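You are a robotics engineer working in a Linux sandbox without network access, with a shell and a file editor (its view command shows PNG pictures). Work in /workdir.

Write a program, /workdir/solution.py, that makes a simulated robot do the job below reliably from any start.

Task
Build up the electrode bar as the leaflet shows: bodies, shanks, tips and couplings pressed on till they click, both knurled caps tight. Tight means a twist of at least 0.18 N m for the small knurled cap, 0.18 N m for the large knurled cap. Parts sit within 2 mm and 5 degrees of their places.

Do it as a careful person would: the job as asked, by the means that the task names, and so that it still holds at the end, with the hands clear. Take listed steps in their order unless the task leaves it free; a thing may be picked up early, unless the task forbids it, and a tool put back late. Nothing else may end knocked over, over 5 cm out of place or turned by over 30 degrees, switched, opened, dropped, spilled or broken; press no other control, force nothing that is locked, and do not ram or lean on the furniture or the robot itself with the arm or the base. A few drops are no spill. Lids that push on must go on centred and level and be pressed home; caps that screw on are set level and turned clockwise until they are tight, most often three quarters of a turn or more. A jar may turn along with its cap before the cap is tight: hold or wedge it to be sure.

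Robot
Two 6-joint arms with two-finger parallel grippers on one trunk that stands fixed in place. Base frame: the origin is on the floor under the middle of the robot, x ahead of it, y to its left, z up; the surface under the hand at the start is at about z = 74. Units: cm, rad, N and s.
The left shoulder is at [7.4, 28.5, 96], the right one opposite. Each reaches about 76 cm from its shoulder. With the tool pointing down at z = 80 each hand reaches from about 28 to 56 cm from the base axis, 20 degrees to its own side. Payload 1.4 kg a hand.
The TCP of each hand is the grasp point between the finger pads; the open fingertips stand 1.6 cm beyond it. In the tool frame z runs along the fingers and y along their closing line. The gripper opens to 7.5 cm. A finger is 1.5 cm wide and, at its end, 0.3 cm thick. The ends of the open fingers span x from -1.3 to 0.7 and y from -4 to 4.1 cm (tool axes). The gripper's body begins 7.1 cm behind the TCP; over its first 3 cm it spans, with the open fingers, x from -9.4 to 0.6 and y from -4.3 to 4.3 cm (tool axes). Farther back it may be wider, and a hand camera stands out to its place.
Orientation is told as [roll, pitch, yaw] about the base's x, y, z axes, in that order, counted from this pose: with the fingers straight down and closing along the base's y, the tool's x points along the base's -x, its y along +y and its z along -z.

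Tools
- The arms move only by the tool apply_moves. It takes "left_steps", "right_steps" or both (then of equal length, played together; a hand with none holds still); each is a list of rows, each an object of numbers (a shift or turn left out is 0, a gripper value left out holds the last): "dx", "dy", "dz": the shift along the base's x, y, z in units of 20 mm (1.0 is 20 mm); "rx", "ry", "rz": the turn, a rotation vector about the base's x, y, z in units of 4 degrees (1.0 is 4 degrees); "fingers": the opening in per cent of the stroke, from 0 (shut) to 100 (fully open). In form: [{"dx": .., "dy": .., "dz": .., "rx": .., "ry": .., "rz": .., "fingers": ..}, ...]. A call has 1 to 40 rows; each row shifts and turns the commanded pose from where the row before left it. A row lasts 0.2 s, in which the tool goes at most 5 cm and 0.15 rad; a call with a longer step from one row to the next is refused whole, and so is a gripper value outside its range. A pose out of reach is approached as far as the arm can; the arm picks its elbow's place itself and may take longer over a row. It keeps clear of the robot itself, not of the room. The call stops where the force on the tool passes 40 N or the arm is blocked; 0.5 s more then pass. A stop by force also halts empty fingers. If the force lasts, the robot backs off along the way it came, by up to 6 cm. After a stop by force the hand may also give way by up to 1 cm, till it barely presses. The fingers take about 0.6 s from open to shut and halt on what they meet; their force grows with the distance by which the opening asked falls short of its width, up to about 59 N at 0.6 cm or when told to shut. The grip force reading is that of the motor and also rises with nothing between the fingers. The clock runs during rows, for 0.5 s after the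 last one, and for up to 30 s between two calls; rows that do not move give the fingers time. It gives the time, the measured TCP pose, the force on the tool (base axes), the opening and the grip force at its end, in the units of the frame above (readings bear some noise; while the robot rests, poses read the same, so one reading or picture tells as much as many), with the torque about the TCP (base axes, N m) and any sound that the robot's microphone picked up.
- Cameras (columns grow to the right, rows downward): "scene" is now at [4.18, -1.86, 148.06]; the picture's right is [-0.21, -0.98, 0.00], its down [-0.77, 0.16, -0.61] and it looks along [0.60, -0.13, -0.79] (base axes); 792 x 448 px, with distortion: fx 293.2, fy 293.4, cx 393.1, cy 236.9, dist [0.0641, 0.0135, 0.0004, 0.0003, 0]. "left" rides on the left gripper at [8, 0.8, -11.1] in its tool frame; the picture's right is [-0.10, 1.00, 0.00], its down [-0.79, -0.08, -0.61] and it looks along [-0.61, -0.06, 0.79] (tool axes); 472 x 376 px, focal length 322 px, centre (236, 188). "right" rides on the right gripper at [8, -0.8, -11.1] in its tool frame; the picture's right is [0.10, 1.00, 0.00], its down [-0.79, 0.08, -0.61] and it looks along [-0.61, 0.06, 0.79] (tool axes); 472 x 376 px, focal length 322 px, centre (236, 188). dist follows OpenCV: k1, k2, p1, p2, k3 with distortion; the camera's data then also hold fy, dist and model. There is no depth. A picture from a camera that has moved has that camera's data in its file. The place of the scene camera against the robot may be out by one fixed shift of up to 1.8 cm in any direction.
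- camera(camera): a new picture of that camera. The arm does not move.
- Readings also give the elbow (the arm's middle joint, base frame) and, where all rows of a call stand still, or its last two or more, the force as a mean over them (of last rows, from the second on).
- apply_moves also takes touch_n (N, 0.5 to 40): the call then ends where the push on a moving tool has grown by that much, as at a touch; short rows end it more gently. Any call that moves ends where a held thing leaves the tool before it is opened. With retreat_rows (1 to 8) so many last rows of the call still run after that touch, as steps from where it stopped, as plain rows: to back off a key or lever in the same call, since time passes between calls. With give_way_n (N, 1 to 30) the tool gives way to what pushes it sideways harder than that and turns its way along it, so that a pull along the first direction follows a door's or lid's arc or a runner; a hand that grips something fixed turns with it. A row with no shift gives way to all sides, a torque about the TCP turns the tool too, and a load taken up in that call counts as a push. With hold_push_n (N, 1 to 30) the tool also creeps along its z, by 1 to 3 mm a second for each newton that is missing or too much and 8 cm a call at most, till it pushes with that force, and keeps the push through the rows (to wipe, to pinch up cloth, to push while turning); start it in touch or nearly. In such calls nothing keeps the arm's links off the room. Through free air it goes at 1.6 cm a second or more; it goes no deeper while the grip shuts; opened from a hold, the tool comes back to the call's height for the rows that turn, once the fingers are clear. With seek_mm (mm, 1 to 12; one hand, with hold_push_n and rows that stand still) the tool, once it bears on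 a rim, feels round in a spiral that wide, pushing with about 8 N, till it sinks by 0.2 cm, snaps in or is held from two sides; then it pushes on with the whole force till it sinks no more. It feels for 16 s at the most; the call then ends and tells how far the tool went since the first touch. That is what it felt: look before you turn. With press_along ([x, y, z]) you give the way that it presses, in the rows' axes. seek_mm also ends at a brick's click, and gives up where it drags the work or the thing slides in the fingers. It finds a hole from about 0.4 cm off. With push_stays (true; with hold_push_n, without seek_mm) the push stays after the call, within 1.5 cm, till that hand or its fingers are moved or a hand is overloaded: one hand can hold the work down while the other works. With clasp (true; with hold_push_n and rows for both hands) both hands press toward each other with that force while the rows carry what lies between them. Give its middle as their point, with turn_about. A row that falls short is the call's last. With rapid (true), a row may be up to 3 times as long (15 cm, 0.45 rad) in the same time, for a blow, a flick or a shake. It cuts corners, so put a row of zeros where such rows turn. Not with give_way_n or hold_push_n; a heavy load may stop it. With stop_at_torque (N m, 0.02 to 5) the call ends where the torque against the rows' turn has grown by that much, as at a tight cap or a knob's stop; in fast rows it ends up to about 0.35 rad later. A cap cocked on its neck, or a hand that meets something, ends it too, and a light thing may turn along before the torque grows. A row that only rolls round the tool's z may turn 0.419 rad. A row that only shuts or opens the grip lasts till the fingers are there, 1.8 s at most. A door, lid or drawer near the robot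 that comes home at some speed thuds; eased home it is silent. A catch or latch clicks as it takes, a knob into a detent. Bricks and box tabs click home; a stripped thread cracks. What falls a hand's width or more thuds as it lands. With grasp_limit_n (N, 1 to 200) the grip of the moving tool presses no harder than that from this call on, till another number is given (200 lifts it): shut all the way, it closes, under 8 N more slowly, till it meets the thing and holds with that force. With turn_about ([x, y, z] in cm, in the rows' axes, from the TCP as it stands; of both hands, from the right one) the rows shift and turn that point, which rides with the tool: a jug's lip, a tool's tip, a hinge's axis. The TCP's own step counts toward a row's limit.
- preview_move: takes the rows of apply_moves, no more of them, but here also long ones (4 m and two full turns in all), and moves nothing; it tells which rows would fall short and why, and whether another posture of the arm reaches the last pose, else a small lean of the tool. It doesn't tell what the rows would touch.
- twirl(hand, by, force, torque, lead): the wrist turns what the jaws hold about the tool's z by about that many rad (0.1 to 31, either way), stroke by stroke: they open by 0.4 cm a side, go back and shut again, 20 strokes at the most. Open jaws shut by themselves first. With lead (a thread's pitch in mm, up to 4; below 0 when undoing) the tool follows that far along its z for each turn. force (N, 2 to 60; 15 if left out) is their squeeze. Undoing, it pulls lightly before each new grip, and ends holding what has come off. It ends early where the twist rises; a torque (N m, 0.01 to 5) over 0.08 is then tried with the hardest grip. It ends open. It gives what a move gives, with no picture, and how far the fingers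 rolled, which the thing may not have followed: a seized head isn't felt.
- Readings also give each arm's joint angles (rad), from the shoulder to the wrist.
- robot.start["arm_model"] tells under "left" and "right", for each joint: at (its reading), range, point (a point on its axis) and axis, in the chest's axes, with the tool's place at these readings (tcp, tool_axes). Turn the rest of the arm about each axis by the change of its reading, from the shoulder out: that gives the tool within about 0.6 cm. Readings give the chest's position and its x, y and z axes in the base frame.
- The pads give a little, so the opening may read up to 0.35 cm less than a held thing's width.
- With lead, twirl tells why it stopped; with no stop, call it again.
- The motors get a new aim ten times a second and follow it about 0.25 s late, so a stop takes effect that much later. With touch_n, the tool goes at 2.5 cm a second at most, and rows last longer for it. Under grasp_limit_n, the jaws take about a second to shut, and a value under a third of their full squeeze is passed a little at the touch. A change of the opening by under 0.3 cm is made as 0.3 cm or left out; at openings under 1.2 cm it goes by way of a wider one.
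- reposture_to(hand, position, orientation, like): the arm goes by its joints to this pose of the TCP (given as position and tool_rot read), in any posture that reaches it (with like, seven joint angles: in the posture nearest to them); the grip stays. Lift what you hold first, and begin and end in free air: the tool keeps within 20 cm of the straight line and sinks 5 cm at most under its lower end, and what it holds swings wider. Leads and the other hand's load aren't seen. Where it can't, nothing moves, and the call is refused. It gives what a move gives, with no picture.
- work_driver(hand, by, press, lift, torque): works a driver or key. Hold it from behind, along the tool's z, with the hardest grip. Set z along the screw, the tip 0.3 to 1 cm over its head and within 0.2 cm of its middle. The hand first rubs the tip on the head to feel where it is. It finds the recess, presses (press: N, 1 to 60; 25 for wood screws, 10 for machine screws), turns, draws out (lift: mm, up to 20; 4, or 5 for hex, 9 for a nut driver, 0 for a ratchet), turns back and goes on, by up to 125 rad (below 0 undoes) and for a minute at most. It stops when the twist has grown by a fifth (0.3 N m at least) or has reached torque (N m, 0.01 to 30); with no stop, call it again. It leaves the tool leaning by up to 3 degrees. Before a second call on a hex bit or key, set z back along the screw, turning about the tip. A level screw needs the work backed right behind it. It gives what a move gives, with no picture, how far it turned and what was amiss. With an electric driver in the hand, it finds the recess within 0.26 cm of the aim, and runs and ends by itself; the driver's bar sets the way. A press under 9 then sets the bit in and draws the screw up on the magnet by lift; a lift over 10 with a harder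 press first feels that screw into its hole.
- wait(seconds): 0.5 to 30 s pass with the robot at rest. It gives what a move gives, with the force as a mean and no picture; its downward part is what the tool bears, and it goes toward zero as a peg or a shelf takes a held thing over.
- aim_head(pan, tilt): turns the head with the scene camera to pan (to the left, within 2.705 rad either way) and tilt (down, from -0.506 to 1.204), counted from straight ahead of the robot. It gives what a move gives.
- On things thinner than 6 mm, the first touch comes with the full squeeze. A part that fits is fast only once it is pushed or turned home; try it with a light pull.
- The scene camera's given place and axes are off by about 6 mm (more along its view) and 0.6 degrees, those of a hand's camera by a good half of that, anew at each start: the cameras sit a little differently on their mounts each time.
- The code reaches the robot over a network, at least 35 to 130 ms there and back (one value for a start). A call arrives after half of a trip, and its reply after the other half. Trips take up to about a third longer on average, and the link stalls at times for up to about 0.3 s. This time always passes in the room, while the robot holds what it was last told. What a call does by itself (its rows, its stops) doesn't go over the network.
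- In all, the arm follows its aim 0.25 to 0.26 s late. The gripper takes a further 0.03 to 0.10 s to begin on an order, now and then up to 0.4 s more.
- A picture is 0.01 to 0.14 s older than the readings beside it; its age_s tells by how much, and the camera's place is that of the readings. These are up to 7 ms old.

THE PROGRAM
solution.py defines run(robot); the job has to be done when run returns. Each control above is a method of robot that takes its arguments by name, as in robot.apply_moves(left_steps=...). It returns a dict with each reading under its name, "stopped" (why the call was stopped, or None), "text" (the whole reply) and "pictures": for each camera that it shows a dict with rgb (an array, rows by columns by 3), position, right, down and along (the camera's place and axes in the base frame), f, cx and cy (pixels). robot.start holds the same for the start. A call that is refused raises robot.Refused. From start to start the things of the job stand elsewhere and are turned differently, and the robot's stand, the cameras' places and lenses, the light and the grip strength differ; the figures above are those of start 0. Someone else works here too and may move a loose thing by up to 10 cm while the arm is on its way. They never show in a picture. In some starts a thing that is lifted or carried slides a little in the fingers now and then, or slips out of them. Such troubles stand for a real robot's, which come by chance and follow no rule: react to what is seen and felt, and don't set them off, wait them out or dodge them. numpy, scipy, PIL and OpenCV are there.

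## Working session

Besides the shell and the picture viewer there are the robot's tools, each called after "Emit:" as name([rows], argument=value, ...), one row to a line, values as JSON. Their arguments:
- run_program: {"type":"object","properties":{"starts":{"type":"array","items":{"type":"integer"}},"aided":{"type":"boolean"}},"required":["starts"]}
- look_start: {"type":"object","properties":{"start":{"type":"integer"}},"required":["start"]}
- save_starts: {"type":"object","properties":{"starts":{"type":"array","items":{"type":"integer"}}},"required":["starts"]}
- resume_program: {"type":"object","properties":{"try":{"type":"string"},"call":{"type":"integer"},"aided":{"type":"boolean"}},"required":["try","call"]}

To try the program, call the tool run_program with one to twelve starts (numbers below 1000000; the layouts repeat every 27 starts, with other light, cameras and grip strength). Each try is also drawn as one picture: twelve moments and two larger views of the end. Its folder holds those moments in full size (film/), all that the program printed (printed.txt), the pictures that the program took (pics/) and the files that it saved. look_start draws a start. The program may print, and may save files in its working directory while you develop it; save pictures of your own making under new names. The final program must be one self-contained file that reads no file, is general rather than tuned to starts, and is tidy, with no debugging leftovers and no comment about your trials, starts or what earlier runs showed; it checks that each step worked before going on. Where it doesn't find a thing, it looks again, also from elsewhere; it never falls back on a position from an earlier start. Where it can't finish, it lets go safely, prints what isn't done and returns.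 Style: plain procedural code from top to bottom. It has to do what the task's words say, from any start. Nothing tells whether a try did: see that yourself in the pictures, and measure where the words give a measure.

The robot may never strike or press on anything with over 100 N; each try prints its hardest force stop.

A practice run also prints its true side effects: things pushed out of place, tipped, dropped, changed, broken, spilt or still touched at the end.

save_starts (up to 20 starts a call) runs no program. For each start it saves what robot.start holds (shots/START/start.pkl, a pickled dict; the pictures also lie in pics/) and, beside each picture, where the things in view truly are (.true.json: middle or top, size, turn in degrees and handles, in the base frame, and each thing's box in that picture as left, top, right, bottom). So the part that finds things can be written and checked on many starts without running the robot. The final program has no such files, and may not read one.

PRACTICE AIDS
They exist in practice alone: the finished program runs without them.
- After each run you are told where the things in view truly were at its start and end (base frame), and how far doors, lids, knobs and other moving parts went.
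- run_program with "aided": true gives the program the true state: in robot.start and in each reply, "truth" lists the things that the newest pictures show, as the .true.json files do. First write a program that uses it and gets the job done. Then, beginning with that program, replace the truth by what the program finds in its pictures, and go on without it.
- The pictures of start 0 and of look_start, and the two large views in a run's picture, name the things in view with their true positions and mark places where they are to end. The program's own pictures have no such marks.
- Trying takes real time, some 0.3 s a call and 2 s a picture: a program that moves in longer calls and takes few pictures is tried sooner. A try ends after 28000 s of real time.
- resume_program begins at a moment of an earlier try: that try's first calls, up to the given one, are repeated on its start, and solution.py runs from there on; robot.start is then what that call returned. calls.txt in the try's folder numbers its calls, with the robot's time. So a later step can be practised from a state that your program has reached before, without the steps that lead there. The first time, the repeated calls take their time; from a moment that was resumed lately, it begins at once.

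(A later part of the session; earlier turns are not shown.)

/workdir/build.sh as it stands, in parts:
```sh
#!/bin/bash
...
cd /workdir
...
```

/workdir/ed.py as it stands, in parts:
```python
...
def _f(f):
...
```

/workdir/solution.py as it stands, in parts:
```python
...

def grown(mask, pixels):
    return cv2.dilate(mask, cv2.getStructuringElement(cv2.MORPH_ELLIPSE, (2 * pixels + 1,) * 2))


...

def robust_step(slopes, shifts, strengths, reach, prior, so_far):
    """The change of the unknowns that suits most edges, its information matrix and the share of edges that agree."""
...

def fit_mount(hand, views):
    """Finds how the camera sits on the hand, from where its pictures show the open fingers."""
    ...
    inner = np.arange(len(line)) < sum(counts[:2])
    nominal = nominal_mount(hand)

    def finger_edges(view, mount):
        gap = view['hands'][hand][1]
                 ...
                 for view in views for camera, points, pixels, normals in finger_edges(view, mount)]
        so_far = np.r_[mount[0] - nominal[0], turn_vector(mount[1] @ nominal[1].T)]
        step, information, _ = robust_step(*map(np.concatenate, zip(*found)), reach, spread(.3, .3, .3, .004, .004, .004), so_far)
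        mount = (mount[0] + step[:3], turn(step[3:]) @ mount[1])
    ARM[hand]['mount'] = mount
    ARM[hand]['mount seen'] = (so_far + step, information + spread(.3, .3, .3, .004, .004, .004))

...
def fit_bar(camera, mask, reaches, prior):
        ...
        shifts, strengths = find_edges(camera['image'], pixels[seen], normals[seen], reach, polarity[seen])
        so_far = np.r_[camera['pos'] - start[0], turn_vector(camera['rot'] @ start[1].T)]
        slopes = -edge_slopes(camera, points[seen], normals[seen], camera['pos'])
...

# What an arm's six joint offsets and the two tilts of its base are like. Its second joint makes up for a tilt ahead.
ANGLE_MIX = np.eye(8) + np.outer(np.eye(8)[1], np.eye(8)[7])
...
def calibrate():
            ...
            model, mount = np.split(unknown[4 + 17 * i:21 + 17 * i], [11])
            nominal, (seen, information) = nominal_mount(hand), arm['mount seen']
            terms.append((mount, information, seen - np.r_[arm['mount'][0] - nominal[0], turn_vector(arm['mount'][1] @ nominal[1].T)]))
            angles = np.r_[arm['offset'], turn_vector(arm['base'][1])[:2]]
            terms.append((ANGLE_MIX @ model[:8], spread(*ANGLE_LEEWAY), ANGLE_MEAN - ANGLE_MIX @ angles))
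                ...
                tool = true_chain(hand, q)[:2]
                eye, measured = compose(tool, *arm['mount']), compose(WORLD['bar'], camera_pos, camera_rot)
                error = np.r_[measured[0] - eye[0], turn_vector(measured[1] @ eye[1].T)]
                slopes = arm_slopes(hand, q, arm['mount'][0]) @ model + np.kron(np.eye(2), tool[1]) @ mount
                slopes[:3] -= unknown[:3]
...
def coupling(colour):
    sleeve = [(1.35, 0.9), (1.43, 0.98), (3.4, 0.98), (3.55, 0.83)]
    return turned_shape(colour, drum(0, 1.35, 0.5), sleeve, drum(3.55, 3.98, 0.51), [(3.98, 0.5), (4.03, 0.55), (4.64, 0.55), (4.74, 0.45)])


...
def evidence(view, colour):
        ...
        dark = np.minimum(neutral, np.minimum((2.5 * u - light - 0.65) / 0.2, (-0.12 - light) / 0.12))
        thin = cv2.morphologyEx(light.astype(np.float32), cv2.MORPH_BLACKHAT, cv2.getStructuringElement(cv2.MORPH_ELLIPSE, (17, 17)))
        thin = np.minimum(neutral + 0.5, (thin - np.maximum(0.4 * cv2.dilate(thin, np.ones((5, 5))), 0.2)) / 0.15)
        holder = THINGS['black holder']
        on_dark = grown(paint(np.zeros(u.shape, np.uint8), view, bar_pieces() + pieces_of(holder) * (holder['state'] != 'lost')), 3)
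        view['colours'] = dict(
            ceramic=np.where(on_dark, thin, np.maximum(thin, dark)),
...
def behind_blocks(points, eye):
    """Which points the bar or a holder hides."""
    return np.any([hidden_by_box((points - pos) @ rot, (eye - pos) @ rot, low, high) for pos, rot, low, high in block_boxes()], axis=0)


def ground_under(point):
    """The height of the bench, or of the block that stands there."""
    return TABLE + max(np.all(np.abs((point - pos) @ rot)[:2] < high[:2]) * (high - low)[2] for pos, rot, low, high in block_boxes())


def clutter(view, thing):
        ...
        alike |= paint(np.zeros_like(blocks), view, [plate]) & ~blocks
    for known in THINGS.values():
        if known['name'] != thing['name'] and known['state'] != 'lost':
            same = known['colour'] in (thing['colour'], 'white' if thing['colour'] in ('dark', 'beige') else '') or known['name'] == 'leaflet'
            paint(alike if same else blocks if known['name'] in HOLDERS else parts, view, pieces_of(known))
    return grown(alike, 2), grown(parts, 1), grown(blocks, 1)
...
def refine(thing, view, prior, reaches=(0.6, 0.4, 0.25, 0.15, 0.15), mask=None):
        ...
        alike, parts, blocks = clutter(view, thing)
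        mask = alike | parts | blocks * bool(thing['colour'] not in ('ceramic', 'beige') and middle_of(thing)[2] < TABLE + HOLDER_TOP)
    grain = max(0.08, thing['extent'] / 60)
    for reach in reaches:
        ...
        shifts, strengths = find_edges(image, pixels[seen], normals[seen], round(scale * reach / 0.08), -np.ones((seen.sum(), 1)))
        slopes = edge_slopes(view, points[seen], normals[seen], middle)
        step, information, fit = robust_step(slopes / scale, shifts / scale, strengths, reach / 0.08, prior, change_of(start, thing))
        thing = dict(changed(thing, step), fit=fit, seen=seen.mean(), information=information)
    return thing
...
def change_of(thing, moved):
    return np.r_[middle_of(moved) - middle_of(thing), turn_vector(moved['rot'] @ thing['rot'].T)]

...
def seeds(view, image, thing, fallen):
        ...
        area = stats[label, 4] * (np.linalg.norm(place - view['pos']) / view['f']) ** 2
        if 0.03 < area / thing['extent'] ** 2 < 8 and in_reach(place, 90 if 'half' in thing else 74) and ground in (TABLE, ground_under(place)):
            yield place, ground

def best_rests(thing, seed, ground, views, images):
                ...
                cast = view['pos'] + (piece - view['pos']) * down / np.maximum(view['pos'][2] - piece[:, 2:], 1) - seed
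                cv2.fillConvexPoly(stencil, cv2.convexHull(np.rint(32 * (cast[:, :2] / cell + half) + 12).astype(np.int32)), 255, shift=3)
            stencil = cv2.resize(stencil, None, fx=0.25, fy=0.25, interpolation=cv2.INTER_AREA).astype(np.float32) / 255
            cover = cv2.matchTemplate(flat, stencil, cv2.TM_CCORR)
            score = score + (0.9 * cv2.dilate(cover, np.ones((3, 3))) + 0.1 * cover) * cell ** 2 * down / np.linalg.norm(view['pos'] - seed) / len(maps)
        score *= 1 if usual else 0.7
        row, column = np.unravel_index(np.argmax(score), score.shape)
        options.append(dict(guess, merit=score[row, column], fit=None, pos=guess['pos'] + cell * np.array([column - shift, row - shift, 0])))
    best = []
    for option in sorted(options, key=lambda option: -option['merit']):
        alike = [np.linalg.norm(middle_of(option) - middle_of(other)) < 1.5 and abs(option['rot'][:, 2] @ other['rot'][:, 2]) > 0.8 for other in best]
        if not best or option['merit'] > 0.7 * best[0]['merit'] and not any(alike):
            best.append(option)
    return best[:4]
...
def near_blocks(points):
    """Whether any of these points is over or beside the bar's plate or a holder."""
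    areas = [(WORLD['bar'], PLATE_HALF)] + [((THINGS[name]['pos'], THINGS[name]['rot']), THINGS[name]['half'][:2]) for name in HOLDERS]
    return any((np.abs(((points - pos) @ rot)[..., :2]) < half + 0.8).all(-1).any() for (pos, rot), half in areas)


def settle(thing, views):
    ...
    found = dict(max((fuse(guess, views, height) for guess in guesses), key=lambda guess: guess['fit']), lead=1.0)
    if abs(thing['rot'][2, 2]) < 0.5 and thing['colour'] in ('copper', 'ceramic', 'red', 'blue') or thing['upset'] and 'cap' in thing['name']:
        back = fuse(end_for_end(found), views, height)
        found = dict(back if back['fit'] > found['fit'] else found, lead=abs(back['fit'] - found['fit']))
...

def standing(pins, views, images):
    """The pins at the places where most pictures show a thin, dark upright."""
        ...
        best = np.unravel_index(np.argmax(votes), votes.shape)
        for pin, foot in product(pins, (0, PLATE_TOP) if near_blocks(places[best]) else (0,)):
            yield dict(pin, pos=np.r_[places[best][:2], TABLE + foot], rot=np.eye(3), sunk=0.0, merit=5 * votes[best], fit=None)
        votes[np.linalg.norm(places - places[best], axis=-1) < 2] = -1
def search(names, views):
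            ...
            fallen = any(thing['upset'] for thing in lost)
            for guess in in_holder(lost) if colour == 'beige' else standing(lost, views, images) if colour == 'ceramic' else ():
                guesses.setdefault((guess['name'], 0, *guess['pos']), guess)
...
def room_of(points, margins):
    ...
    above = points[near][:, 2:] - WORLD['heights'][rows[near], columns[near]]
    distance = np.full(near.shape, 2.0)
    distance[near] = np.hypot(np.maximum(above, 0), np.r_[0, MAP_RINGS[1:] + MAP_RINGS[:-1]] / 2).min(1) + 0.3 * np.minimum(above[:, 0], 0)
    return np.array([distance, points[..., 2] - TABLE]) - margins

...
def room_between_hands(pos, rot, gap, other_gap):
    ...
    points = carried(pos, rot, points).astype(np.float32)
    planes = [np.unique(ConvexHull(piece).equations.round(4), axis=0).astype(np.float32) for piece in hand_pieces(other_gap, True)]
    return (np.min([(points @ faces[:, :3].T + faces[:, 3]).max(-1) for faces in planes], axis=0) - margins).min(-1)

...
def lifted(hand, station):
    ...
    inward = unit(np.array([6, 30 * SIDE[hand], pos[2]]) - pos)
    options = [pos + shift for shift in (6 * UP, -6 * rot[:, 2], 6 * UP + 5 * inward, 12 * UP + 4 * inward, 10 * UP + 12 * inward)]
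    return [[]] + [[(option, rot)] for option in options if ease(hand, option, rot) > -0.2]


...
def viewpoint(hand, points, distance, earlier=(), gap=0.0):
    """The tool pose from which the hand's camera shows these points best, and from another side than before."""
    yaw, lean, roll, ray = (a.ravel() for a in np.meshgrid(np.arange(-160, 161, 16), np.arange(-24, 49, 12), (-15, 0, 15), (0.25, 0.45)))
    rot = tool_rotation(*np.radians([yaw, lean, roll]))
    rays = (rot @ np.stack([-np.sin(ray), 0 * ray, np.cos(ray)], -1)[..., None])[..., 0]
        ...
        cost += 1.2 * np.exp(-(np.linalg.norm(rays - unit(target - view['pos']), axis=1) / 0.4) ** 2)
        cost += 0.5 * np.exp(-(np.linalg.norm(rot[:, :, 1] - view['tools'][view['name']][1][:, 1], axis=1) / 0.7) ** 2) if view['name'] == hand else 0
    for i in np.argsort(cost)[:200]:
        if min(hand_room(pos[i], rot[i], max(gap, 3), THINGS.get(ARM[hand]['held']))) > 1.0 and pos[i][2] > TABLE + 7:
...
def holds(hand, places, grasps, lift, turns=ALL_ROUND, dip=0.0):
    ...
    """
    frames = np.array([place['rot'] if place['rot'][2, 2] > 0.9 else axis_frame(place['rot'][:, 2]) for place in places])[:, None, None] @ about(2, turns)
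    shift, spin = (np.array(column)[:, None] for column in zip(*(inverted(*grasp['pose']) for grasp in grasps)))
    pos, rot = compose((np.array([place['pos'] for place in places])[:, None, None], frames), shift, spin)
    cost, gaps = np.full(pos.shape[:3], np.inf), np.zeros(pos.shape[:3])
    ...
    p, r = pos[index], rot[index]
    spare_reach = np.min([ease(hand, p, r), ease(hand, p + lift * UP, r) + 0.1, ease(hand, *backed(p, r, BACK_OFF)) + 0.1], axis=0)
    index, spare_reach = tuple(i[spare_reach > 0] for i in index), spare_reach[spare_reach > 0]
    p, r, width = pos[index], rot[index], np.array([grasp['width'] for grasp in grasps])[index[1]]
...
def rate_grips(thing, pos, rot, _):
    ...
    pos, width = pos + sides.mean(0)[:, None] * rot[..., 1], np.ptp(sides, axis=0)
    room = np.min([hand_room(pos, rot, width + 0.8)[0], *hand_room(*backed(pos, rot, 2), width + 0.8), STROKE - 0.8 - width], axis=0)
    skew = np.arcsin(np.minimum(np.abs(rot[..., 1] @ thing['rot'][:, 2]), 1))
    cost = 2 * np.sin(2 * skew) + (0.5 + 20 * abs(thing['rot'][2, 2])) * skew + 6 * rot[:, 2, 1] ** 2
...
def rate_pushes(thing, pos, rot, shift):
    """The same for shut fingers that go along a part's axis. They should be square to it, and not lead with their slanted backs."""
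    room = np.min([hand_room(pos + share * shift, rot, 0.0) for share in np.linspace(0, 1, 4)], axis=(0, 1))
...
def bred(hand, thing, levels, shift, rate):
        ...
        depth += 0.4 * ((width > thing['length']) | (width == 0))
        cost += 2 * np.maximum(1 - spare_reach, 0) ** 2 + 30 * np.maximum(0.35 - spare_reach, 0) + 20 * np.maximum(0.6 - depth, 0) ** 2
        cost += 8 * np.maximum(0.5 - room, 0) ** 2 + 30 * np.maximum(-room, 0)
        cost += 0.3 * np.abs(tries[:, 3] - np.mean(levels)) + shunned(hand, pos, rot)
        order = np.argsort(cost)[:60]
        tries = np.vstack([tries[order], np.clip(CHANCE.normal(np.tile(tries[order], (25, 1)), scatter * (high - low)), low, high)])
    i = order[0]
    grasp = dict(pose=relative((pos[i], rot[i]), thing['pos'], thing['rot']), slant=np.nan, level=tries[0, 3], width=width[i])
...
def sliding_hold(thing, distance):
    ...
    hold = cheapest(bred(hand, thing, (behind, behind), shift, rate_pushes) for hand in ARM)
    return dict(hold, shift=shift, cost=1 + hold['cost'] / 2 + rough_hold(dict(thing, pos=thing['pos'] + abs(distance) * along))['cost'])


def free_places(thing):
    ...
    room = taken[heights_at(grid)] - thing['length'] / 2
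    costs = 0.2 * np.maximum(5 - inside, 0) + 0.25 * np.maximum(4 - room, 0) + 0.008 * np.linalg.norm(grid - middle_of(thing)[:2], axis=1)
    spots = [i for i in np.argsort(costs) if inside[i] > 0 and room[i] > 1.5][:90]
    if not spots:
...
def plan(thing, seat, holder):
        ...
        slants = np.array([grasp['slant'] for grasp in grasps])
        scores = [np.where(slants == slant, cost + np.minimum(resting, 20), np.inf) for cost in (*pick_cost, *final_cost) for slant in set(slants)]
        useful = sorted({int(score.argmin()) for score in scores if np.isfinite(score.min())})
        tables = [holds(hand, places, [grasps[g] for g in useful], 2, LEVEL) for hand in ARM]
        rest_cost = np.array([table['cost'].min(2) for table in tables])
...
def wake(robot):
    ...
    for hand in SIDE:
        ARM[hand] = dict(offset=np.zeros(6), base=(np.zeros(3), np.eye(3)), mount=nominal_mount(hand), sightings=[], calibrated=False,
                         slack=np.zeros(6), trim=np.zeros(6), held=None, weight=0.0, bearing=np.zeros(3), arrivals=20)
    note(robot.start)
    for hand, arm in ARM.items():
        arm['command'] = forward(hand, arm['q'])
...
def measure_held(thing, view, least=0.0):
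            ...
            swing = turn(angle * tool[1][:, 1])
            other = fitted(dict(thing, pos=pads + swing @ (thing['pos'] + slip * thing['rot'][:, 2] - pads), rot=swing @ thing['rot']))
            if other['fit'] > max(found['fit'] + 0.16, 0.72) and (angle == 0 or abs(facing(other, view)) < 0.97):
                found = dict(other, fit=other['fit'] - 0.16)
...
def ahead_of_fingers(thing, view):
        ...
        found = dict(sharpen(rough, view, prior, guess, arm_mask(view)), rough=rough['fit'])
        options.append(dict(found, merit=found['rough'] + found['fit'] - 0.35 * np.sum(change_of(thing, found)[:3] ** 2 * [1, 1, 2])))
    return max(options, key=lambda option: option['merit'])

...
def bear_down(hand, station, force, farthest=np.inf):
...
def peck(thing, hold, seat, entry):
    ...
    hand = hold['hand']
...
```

```bash
cd /workdir && python3 - <<'E'
from ed import *
# p2
sub('p2', """def fit_mount(hand, views):""", '''def difference(start, end):
    """The shift and the turn that lead from one pose to another."""
    return np.r_[end[0] - start[0], turn_vector(end[1] @ start[1].T)]


def fit_mount(hand, views):''')
sub('p2', "so_far = np.r_[mount[0] - nominal[0], turn_vector(mount[1] @ nominal[1].T)]", "so_far = difference(nominal, mount)")
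sub('p2', """    nominal = nominal_mount(hand)

    def finger_edges""", """    nominal, prior = nominal_mount(hand), spread(.3, .3, .3, .004, .004, .004)

    def finger_edges""")
sub('p2', "reach, spread(.3, .3, .3, .004, .004, .004), so_far)", "reach, prior, so_far)")
sub('p2', "information + spread(.3, .3, .3, .004, .004, .004))", "information + prior)")
sub('p2', "so_far = np.r_[camera['pos'] - start[0], turn_vector(camera['rot'] @ start[1].T)]", "so_far = difference(start, (camera['pos'], camera['rot']))")
sub('p2', """            nominal, (seen, information) = nominal_mount(hand), arm['mount seen']
            terms.append((mount, information, seen - np.r_[arm['mount'][0] - nominal[0], turn_vector(arm['mount'][1] @ nominal[1].T)]))
""", """            seen, information = arm['mount seen']
            terms.append((mount, information, seen - difference(nominal_mount(hand), arm['mount'])))
""")
sub('p2', """                eye, measured = compose(tool, *arm['mount']), compose(WORLD['bar'], camera_pos, camera_rot)
                error = np.r_[measured[0] - eye[0], turn_vector(measured[1] @ eye[1].T)]
""", """                measured = compose(WORLD['bar'], camera_pos, camera_rot)
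                error = difference(compose(tool, *arm['mount']), measured)
""")
sub('p2', """# What an arm's six joint offsets and the two tilts of its base are like. Its second joint makes up for a tilt ahead.""",
 """# The prior on an arm's six joint offsets and the two tilts of its base. The second joint makes up for a tilt ahead.""")
sub('p2', """def grown(mask, pixels):
    return cv2.dilate(mask, cv2.getStructuringElement(cv2.MORPH_ELLIPSE, (2 * pixels + 1,) * 2))
""", """def disc(radius):
    return cv2.getStructuringElement(cv2.MORPH_ELLIPSE, (2 * radius + 1,) * 2)


def grown(mask, pixels):
    return cv2.dilate(mask, disc(pixels))
""")
# p3
sub('p3', """    return turned_shape(colour, drum(0, 1.35, 0.5), sleeve, drum(3.55, 3.98, 0.51), [(3.98, 0.5), (4.03, 0.55), (4.64, 0.55), (4.74, 0.45)])
""", """    barb = [(3.98, 0.5), (4.03, 0.55), (4.64, 0.55), (4.74, 0.45)]
    return turned_shape(colour, drum(0, 1.35, 0.5), sleeve, drum(3.55, 3.98, 0.51), barb)
""")
sub('p3', "cv2.MORPH_BLACKHAT, cv2.getStructuringElement(cv2.MORPH_ELLIPSE, (17, 17)))", "cv2.MORPH_BLACKHAT, disc(8))")
sub('p3', """        on_dark = grown(paint(np.zeros(u.shape, np.uint8), view, bar_pieces() + pieces_of(holder) * (holder['state'] != 'lost')), 3)
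""", """        dark_blocks = bar_pieces() + (pieces_of(holder) if holder['state'] != 'lost' else [])
        on_dark = grown(paint(np.zeros(u.shape, np.uint8), view, dark_blocks), 3)
""")
sub('p3', """    return np.any([hidden_by_box((points - pos) @ rot, (eye - pos) @ rot, low, high) for pos, rot, low, high in block_boxes()], axis=0)
""", """    hidden = [hidden_by_box((points - pos) @ rot, (eye - pos) @ rot, low, high) for pos, rot, low, high in block_boxes()]
    return np.any(hidden, axis=0)
""")
sub('p3', """    return TABLE + max(np.all(np.abs((point - pos) @ rot)[:2] < high[:2]) * (high - low)[2] for pos, rot, low, high in block_boxes())
""", """    tops = [(high - low)[2] for pos, rot, low, high in block_boxes() if np.all(np.abs((point - pos) @ rot)[:2] < high[:2])]
    return TABLE + max(tops, default=0.0)
""")
sub('p3', """    for known in THINGS.values():
        if known['name'] != thing['name'] and known['state'] != 'lost':
            same = known['colour'] in (thing['colour'], 'white' if thing['colour'] in ('dark', 'beige') else '') or known['name'] == 'leaflet'
""", """    colours = [thing['colour'], 'white'] if thing['colour'] in ('dark', 'beige') else [thing['colour']]
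    for known in THINGS.values():
        if known['name'] != thing['name'] and known['state'] != 'lost':
            same = known['colour'] in colours or known['name'] == 'leaflet'
""")
sub('p3', """        mask = alike | parts | blocks * bool(thing['colour'] not in ('ceramic', 'beige') and middle_of(thing)[2] < TABLE + HOLDER_TOP)
""", """        low = thing['colour'] not in ('ceramic', 'beige') and middle_of(thing)[2] < TABLE + HOLDER_TOP
        mask = alike | parts | blocks if low else alike | parts
""")
sub('p3', """        slopes = edge_slopes(view, points[seen], normals[seen], middle)
        step, information, fit = robust_step(slopes / scale, shifts / scale, strengths, reach / 0.08, prior, change_of(start, thing))
""", """        slopes = edge_slopes(view, points[seen], normals[seen], middle) / scale
        step, information, fit = robust_step(slopes, shifts / scale, strengths, reach / 0.08, prior, change_of(start, thing))
""")
sub('p3', """    return np.r_[middle_of(moved) - middle_of(thing), turn_vector(moved['rot'] @ thing['rot'].T)]""",
"""    return difference((middle_of(thing), thing['rot']), (middle_of(moved), moved['rot']))""")
sub('p3', """        if 0.03 < area / thing['extent'] ** 2 < 8 and in_reach(place, 90 if 'half' in thing else 74) and ground in (TABLE, ground_under(place)):
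""", """        possible = in_reach(place, 90 if 'half' in thing else 74) and ground in (TABLE, ground_under(place))
        if possible and 0.03 < area / thing['extent'] ** 2 < 8:
""")
sub('p3', """                cv2.fillConvexPoly(stencil, cv2.convexHull(np.rint(32 * (cast[:, :2] / cell + half) + 12).astype(np.int32)), 255, shift=3)
""", """                corners = np.rint(32 * (cast[:, :2] / cell + half) + 12).astype(np.int32)
                cv2.fillConvexPoly(stencil, cv2.convexHull(corners), 255, shift=3)
""")
sub('p3', """            score = score + (0.9 * cv2.dilate(cover, np.ones((3, 3))) + 0.1 * cover) * cell ** 2 * down / np.linalg.norm(view['pos'] - seed) / len(maps)
""", """            cover = 0.9 * cv2.dilate(cover, np.ones((3, 3))) + 0.1 * cover
            score = score + cover * cell ** 2 * down / np.linalg.norm(view['pos'] - seed) / len(maps)
""")
sub('p3', """        options.append(dict(guess, merit=score[row, column], fit=None, pos=guess['pos'] + cell * np.array([column - shift, row - shift, 0])))
""", """        pos = guess['pos'] + cell * np.array([column - shift, row - shift, 0])
        options.append(dict(guess, merit=score[row, column], fit=None, pos=pos))
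""")
sub('p3', """        alike = [np.linalg.norm(middle_of(option) - middle_of(other)) < 1.5 and abs(option['rot'][:, 2] @ other['rot'][:, 2]) > 0.8 for other in best]
""", """        alike = [np.linalg.norm(middle_of(option) - middle_of(other)) < 1.5
                 and abs(option['rot'][:, 2] @ other['rot'][:, 2]) > 0.8 for other in best]
""")
sub('p3', """    areas = [(WORLD['bar'], PLATE_HALF)] + [((THINGS[name]['pos'], THINGS[name]['rot']), THINGS[name]['half'][:2]) for name in HOLDERS]
    return any((np.abs(((points - pos) @ rot)[..., :2]) < half + 0.8).all(-1).any() for (pos, rot), half in areas)
""", """    areas = [(*WORLD['bar'], PLATE_HALF)] + [(box['pos'], box['rot'], box['half'][:2]) for box in map(THINGS.get, HOLDERS)]
    return any((np.abs(((points - pos) @ rot)[..., :2]) < half + 0.8).all(-1).any() for pos, rot, half in areas)
""")
sub('p3', """    if abs(thing['rot'][2, 2]) < 0.5 and thing['colour'] in ('copper', 'ceramic', 'red', 'blue') or thing['upset'] and 'cap' in thing['name']:
""", """    has_ends = thing['colour'] in ('copper', 'ceramic', 'red', 'blue')
    if has_ends and abs(thing['rot'][2, 2]) < 0.5 or thing['upset'] and 'cap' in thing['name']:
""")
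sub('p3', """        for pin, foot in product(pins, (0, PLATE_TOP) if near_blocks(places[best]) else (0,)):
            yield dict(pin, pos""", """        for thing, foot in product(pins, (0, PLATE_TOP) if near_blocks(places[best]) else (0,)):
            yield dict(thing, pos""")
sub('p3', "def standing(pins, views, images):", "def upright(pins, views, images):")
sub('p3', "else standing(lost, views, images) if", "else upright(lost, views, images) if")
# p4
sub('p4', """    distance = np.full(near.shape, 2.0)
    distance[near] = np.hypot(np.maximum(above, 0), np.r_[0, MAP_RINGS[1:] + MAP_RINGS[:-1]] / 2).min(1) + 0.3 * np.minimum(above[:, 0], 0)
""", """    aside, distance = np.r_[0, MAP_RINGS[1:] + MAP_RINGS[:-1]] / 2, np.full(near.shape, 2.0)
    distance[near] = np.hypot(np.maximum(above, 0), aside).min(1) + 0.3 * np.minimum(above[:, 0], 0)
""")
sub('p4', """    planes = [np.unique(ConvexHull(piece).equations.round(4), axis=0).astype(np.float32) for piece in hand_pieces(other_gap, True)]
""", """    hulls = map(ConvexHull, hand_pieces(other_gap, True))
    planes = [np.unique(hull.equations.round(4), axis=0).astype(np.float32) for hull in hulls]
""")
sub('p4', """    options = [pos + shift for shift in (6 * UP, -6 * rot[:, 2], 6 * UP + 5 * inward, 12 * UP + 4 * inward, 10 * UP + 12 * inward)]
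    return [[]] + [[(option, rot)] for option in options if ease(hand, option, rot) > -0.2]
""", """    shifts = 6 * UP, -6 * rot[:, 2], 6 * UP + 5 * inward, 12 * UP + 4 * inward, 10 * UP + 12 * inward
    return [[]] + [[(pos + shift, rot)] for shift in shifts if ease(hand, pos + shift, rot) > -0.2]
""")
func('p4', 'travel', '''
def clear_way(hand, goal):
    """The stations of a way to a pose that has room enough. Near its ends, a way can't have more room than they have."""
    start, home = pose(hand), (np.array([30, 22 * SIDE[hand], 96.0]), tool_rotation(-0.3 * SIDE[hand]))
    ways = [first + between + last for between in ([], [home]) for first in lifted(hand, start) for last in lifted(hand, goal)]
    ways.sort(key=lambda way: sum(1 + 3 * (station is home) + 3 * (ease(hand, *station) < 0.2) for station in way))
    best, best_spare, passable = [], -np.inf, True
    for way in ways:
        room = room_on_the_way(hand, [start, *way, goal])
        ramp = 0.15 * np.arange(len(room))
        needed = np.minimum(1.25, np.minimum(room[0] + ramp, room[-1] + ramp[::-1]))
        if (room - needed).min() > best_spare:
            best, best_spare, passable = way, (room - needed).min(), (room - np.minimum(needed, 0.4 * needed)).min() >= -0.35
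        if best_spare > -0.1:
            break
    if not passable:
        raise Trouble(f'the {hand} hand has no clear way')
    return [*best, goal]


def travel(hand, pos, rot, gap=None):
    """Takes the hand to a pose by a way that is clear."""
    arm, WORLD['aim'] = ARM[hand], (hand, pos, rot)
    if gap is not None and abs(gap - arm['gap']) > 0.3:
        set_fingers(hand, gap)
    angles = [arm['q']] + [readings_for(hand, *station) for station in clear_way(hand, (pos, rot))]
    path = [step for a, b in zip(angles, angles[1:]) for step in jointwise(hand, a, b)]
    arm['trim'] = np.zeros(6)
    must(play(hand, path + [command_for(hand, angles[-1])]))
    arrive(hand, angles[-1], np.clip(angles[-1] - angles[-2], -JOINT_LAG, JOINT_LAG))
''')
sub('p4', """    yaw, lean, roll, ray = (a.ravel() for a in np.meshgrid(np.arange(-160, 161, 16), np.arange(-24, 49, 12), (-15, 0, 15), (0.25, 0.45)))
""", """    grid = np.meshgrid(np.arange(-160, 161, 16), np.arange(-24, 49, 12), (-15, 0, 15), (0.25, 0.45))
    yaw, lean, roll, ray = (a.ravel() for a in grid)
""")
sub('p4', """        cost += 0.5 * np.exp(-(np.linalg.norm(rot[:, :, 1] - view['tools'][view['name']][1][:, 1], axis=1) / 0.7) ** 2) if view['name'] == hand else 0
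""", """        if view['name'] == hand:
            cost += 0.5 * np.exp(-(np.linalg.norm(rot[:, :, 1] - view['tools'][hand][1][:, 1], axis=1) / 0.7) ** 2)
""")
# p5
sub('p5', """    frames = np.array([place['rot'] if place['rot'][2, 2] > 0.9 else axis_frame(place['rot'][:, 2]) for place in places])[:, None, None] @ about(2, turns)
""", """    frames = np.array([place['rot'] if place['rot'][2, 2] > 0.9 else axis_frame(place['rot'][:, 2]) for place in places])
    frames = frames[:, None, None] @ about(2, turns)
""")
sub('p5', """    spare_reach = np.min([ease(hand, p, r), ease(hand, p + lift * UP, r) + 0.1, ease(hand, *backed(p, r, BACK_OFF)) + 0.1], axis=0)
""", """    away = np.minimum(ease(hand, p + lift * UP, r), ease(hand, *backed(p, r, BACK_OFF)))
    spare_reach = np.minimum(ease(hand, p, r), away + 0.1)
""")
sub('p5', """    room = np.min([hand_room(pos, rot, width + 0.8)[0], *hand_room(*backed(pos, rot, 2), width + 0.8), STROKE - 0.8 - width], axis=0)
""", """    gap = width + 0.8
    room = np.min([hand_room(pos, rot, gap)[0], *hand_room(*backed(pos, rot, 2), gap), STROKE - gap], axis=0)
""")
sub('p5', '''    """The same for shut fingers that go along a part's axis. They should be square to it, and not lead with their slanted backs."""''',
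 '''    """The same for shut fingers that go along a part's axis: square to it, and not with their slanted backs ahead."""''')
sub('p5', """        cost += 2 * np.maximum(1 - spare_reach, 0) ** 2 + 30 * np.maximum(0.35 - spare_reach, 0) + 20 * np.maximum(0.6 - depth, 0) ** 2
        cost += 8 * np.maximum(0.5 - room, 0) ** 2 + 30 * np.maximum(-room, 0)
""", """        cost += 2 * np.maximum(1 - spare_reach, 0) ** 2 + 30 * np.maximum(0.35 - spare_reach, 0)
        cost += 8 * np.maximum(0.5 - room, 0) ** 2 + 30 * np.maximum(-room, 0) + 20 * np.maximum(0.6 - depth, 0) ** 2
""")
sub('p5', """        tries = np.vstack([tries[order], np.clip(CHANCE.normal(np.tile(tries[order], (25, 1)), scatter * (high - low)), low, high)])
""", """        offspring = CHANCE.normal(np.tile(tries[order], (25, 1)), scatter * (high - low))
        tries = np.vstack([tries[order], np.clip(offspring, low, high)])
""")
sub('p5', """    return dict(hold, shift=shift, cost=1 + hold['cost'] / 2 + rough_hold(dict(thing, pos=thing['pos'] + abs(distance) * along))['cost'])
""", """    afterwards = rough_hold(dict(thing, pos=thing['pos'] + abs(distance) * along))
    return dict(hold, shift=shift, cost=1 + hold['cost'] / 2 + afterwards['cost'])
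""")
sub('p5', """    costs = 0.2 * np.maximum(5 - inside, 0) + 0.25 * np.maximum(4 - room, 0) + 0.008 * np.linalg.norm(grid - middle_of(thing)[:2], axis=1)
""", """    distance = np.linalg.norm(grid - middle_of(thing)[:2], axis=1)
    costs = 0.2 * np.maximum(5 - inside, 0) + 0.25 * np.maximum(4 - room, 0) + 0.008 * distance
""")
sub('p5', """        scores = [np.where(slants == slant, cost + np.minimum(resting, 20), np.inf) for cost in (*pick_cost, *final_cost) for slant in set(slants)]
""", """        scores = [np.where(slants == slant, cost + np.minimum(resting, 20), np.inf)
                  for cost in (*pick_cost, *final_cost) for slant in set(slants)]
""")
# p6
sub('p6', """        ARM[hand] = dict(offset=np.zeros(6), base=(np.zeros(3), np.eye(3)), mount=nominal_mount(hand), sightings=[], calibrated=False,
                         slack=np.zeros(6), trim=np.zeros(6), held=None, weight=0.0, bearing=np.zeros(3), arrivals=20)
""", """        ARM[hand] = dict(offset=np.zeros(6), base=(np.zeros(3), np.eye(3)), mount=nominal_mount(hand), sightings=[],
                         calibrated=False, slack=np.zeros(6), trim=np.zeros(6), arrivals=20,
                         held=None, weight=0.0, bearing=np.zeros(3))
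""")
# p7
sub('p7', """            other = fitted(dict(thing, pos=pads + swing @ (thing['pos'] + slip * thing['rot'][:, 2] - pads), rot=swing @ thing['rot']))
""", """            foot = pads + swing @ (thing['pos'] + slip * thing['rot'][:, 2] - pads)
            other = fitted(dict(thing, pos=foot, rot=swing @ thing['rot']))
""")
sub('p7', """        options.append(dict(found, merit=found['rough'] + found['fit'] - 0.35 * np.sum(change_of(thing, found)[:3] ** 2 * [1, 1, 2])))
""", """        astray = np.sum(change_of(thing, found)[:3] ** 2 * [1, 1, 2])
        options.append(dict(found, merit=found['rough'] + found['fit'] - 0.35 * astray))
""")
sub('p7', '''    """Pushes straight down with about this force, at a pose in which the held part is stopped. The command may go so far beyond it."""''',
 '''    """Pushes straight down with about this force, at a pose in which the hand is stopped. The command may go so far past it."""''')
sub('p7', '''    """Lowers a held part from just over a rim. Gives where it lands and how high over its seat. A snug one needs a push to start."""''',
 '''    """Lowers a held part from just over a rim, a snug one with a push. Gives where it lands, and how high over its seat."""''')
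E
./build.sh; awk 'length>130' solution.py | wc -l; awk 'length>120' solution.py | wc -l
cat > tmp/replay.py <<'E'
# replays a dev run's replies through the present dev build; tells the first call that differs
import sys, pickle, os, io, contextlib, tempfile, time
sys.path.insert(0,'/workdir')
import numpy as np, glob
run=sys.argv[1]
R=[]
with open(f'/workdir/runs/{run}/log.pkl','rb') as f:
    while True:
        try: R.append(pickle.load(f))
        except EOFError: break
src=''.join(open(f).read() for f in sorted(glob.glob('/workdir/src/p*.py')))+open('/workdir/dev_x1.py').read()
G={}; exec(compile(src,'dev','exec'),G); G['snap']=lambda *a,**k:''; G['save']=lambda *a:None
class Differs(BaseException): pass
def flat(k):
    out=[]
    for a in sorted(k):
        v=k[a]
        if isinstance(v,list): out+=[x for row in v for x in row.values()]
        elif not isinstance(v,str): out.append(v)
    return np.array(out,float)
class Robot:
    class Refused(Exception): pass
    start=R[0][2]; n=0; truth=start.get('truth'); t=0
    def __getattr__(s,name):
        def g(**k):
            s.n+=1
            if s.n>=len(R): raise Differs('log ended')
            nm,kk,r=R[s.n]; a,b=flat(k),flat(kk)
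            if nm!=name or a.shape!=b.shape or (len(a) and np.abs(a-b).max()>1e-3): raise Differs(f'call {s.n} {name}/{nm} {a.shape} {b.shape} {np.abs(a-b).max() if a.shape==b.shape and len(a) else ""}')
            if r.get('truth'): s.truth=r['truth']
            s.t=r.get('time',s.t); return r
        return g
buf=io.StringIO(); r=Robot()
try:
    with contextlib.redirect_stdout(buf): G['run'](r)
    print(run,'same to the end',r.n)
except Differs as e:
    print(run,e,'of',len(R)); print('\n'.join(buf.getvalue().split('\n')[-4:]))
E
(python3 tmp/replay.py 049_start89 & python3 tmp/replay.py 049_start115; wait)
```

```text
2316 solution.py
0
75
049_start89 call 918 apply_moves/apply_moves (102,) (66,)  of 1152
  peck 0.98 (0.00 0.00) from (0.03 -0.03 1.35) to (-0.12 -0.01 0.25) F (-1.30 0.60 10.5)
  in (-0.12 -0.01 0.25) F (-1.30 0.60 10.5)
  left T[-0.12 0.00 -0.57 t0/10]

049_start115 same to the end 1271
```

```bash
cd /workdir && ./build.sh && grep -nE "\b(fmt|show|snap|save|off_truth|report|final|described|truth)\(|#D|truth|open\(" solution.py; grep -n "print(" solution.py; python3 -m pyflakes solution.py; python3 - <<'E'
import ast,re
s=open('/workdir/solution.py').read(); t=ast.parse(s)
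names=[n.name for n in t.body if isinstance(n,(ast.FunctionDef,ast.ClassDef))]+[x.id for n in t.body if isinstance(n,ast.Assign) for tg in n.targets for x in ast.walk(tg) if isinstance(x,ast.Name)]
print([n for n in names if len(re.findall(r'\b'+n+r'\b',s))<2])
import builtins, symtable
top=set(names)|{'suppress','product','cv2','np','ConvexHull','Rotation'}|set(dir(builtins))
def walk(tb):
    for sy in tb.get_symbols():
        if sy.is_global() and sy.is_referenced() and sy.get_name() not in top: print('undefined',tb.get_name(),sy.get_name())
        if tb.get_type()=='function' and sy.is_local() and sy.is_assigned() and not sy.is_referenced() and not sy.get_name().startswith(('_','.')):
            if not any(sy.get_name() in [x.get_name() for x in c.get_symbols()] for c in tb.get_children()): print('unused',tb.get_name(),sy.get_name())
    for c in tb.get_children(): walk(c)
walk(symtable.symtable(s,'s','exec'))
E
cp solution.py tmp/clean_050.py
```

```text
2316 solution.py
2309:        print('Stopped:', trouble)
2314:            print(f"The {hand} hand isn't parked:", trouble)
2316:    print('Not done: ' + ', '.join(undone) if undone else 'The electrode bar is built.')
[]
unused follow extra
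unused arm_mask pos
unused arm_mask rot
unused arm_mask cube
unused turned_shape ring
unused block_shape height
unused pieces_of floor
unused bar_pieces pos
unused bar_pieces rot
unused outline beyond
unused settle foot
unused search fallen
unused hand_point_table margin
unused free_places rests
unused plan rise
unused plan dip
unused plan resting
unused plan slants
unused over_seat mask
unused over_seat prior
unused over_seat sunk
unused screw axis
python3.13: No module named pyflakes
```

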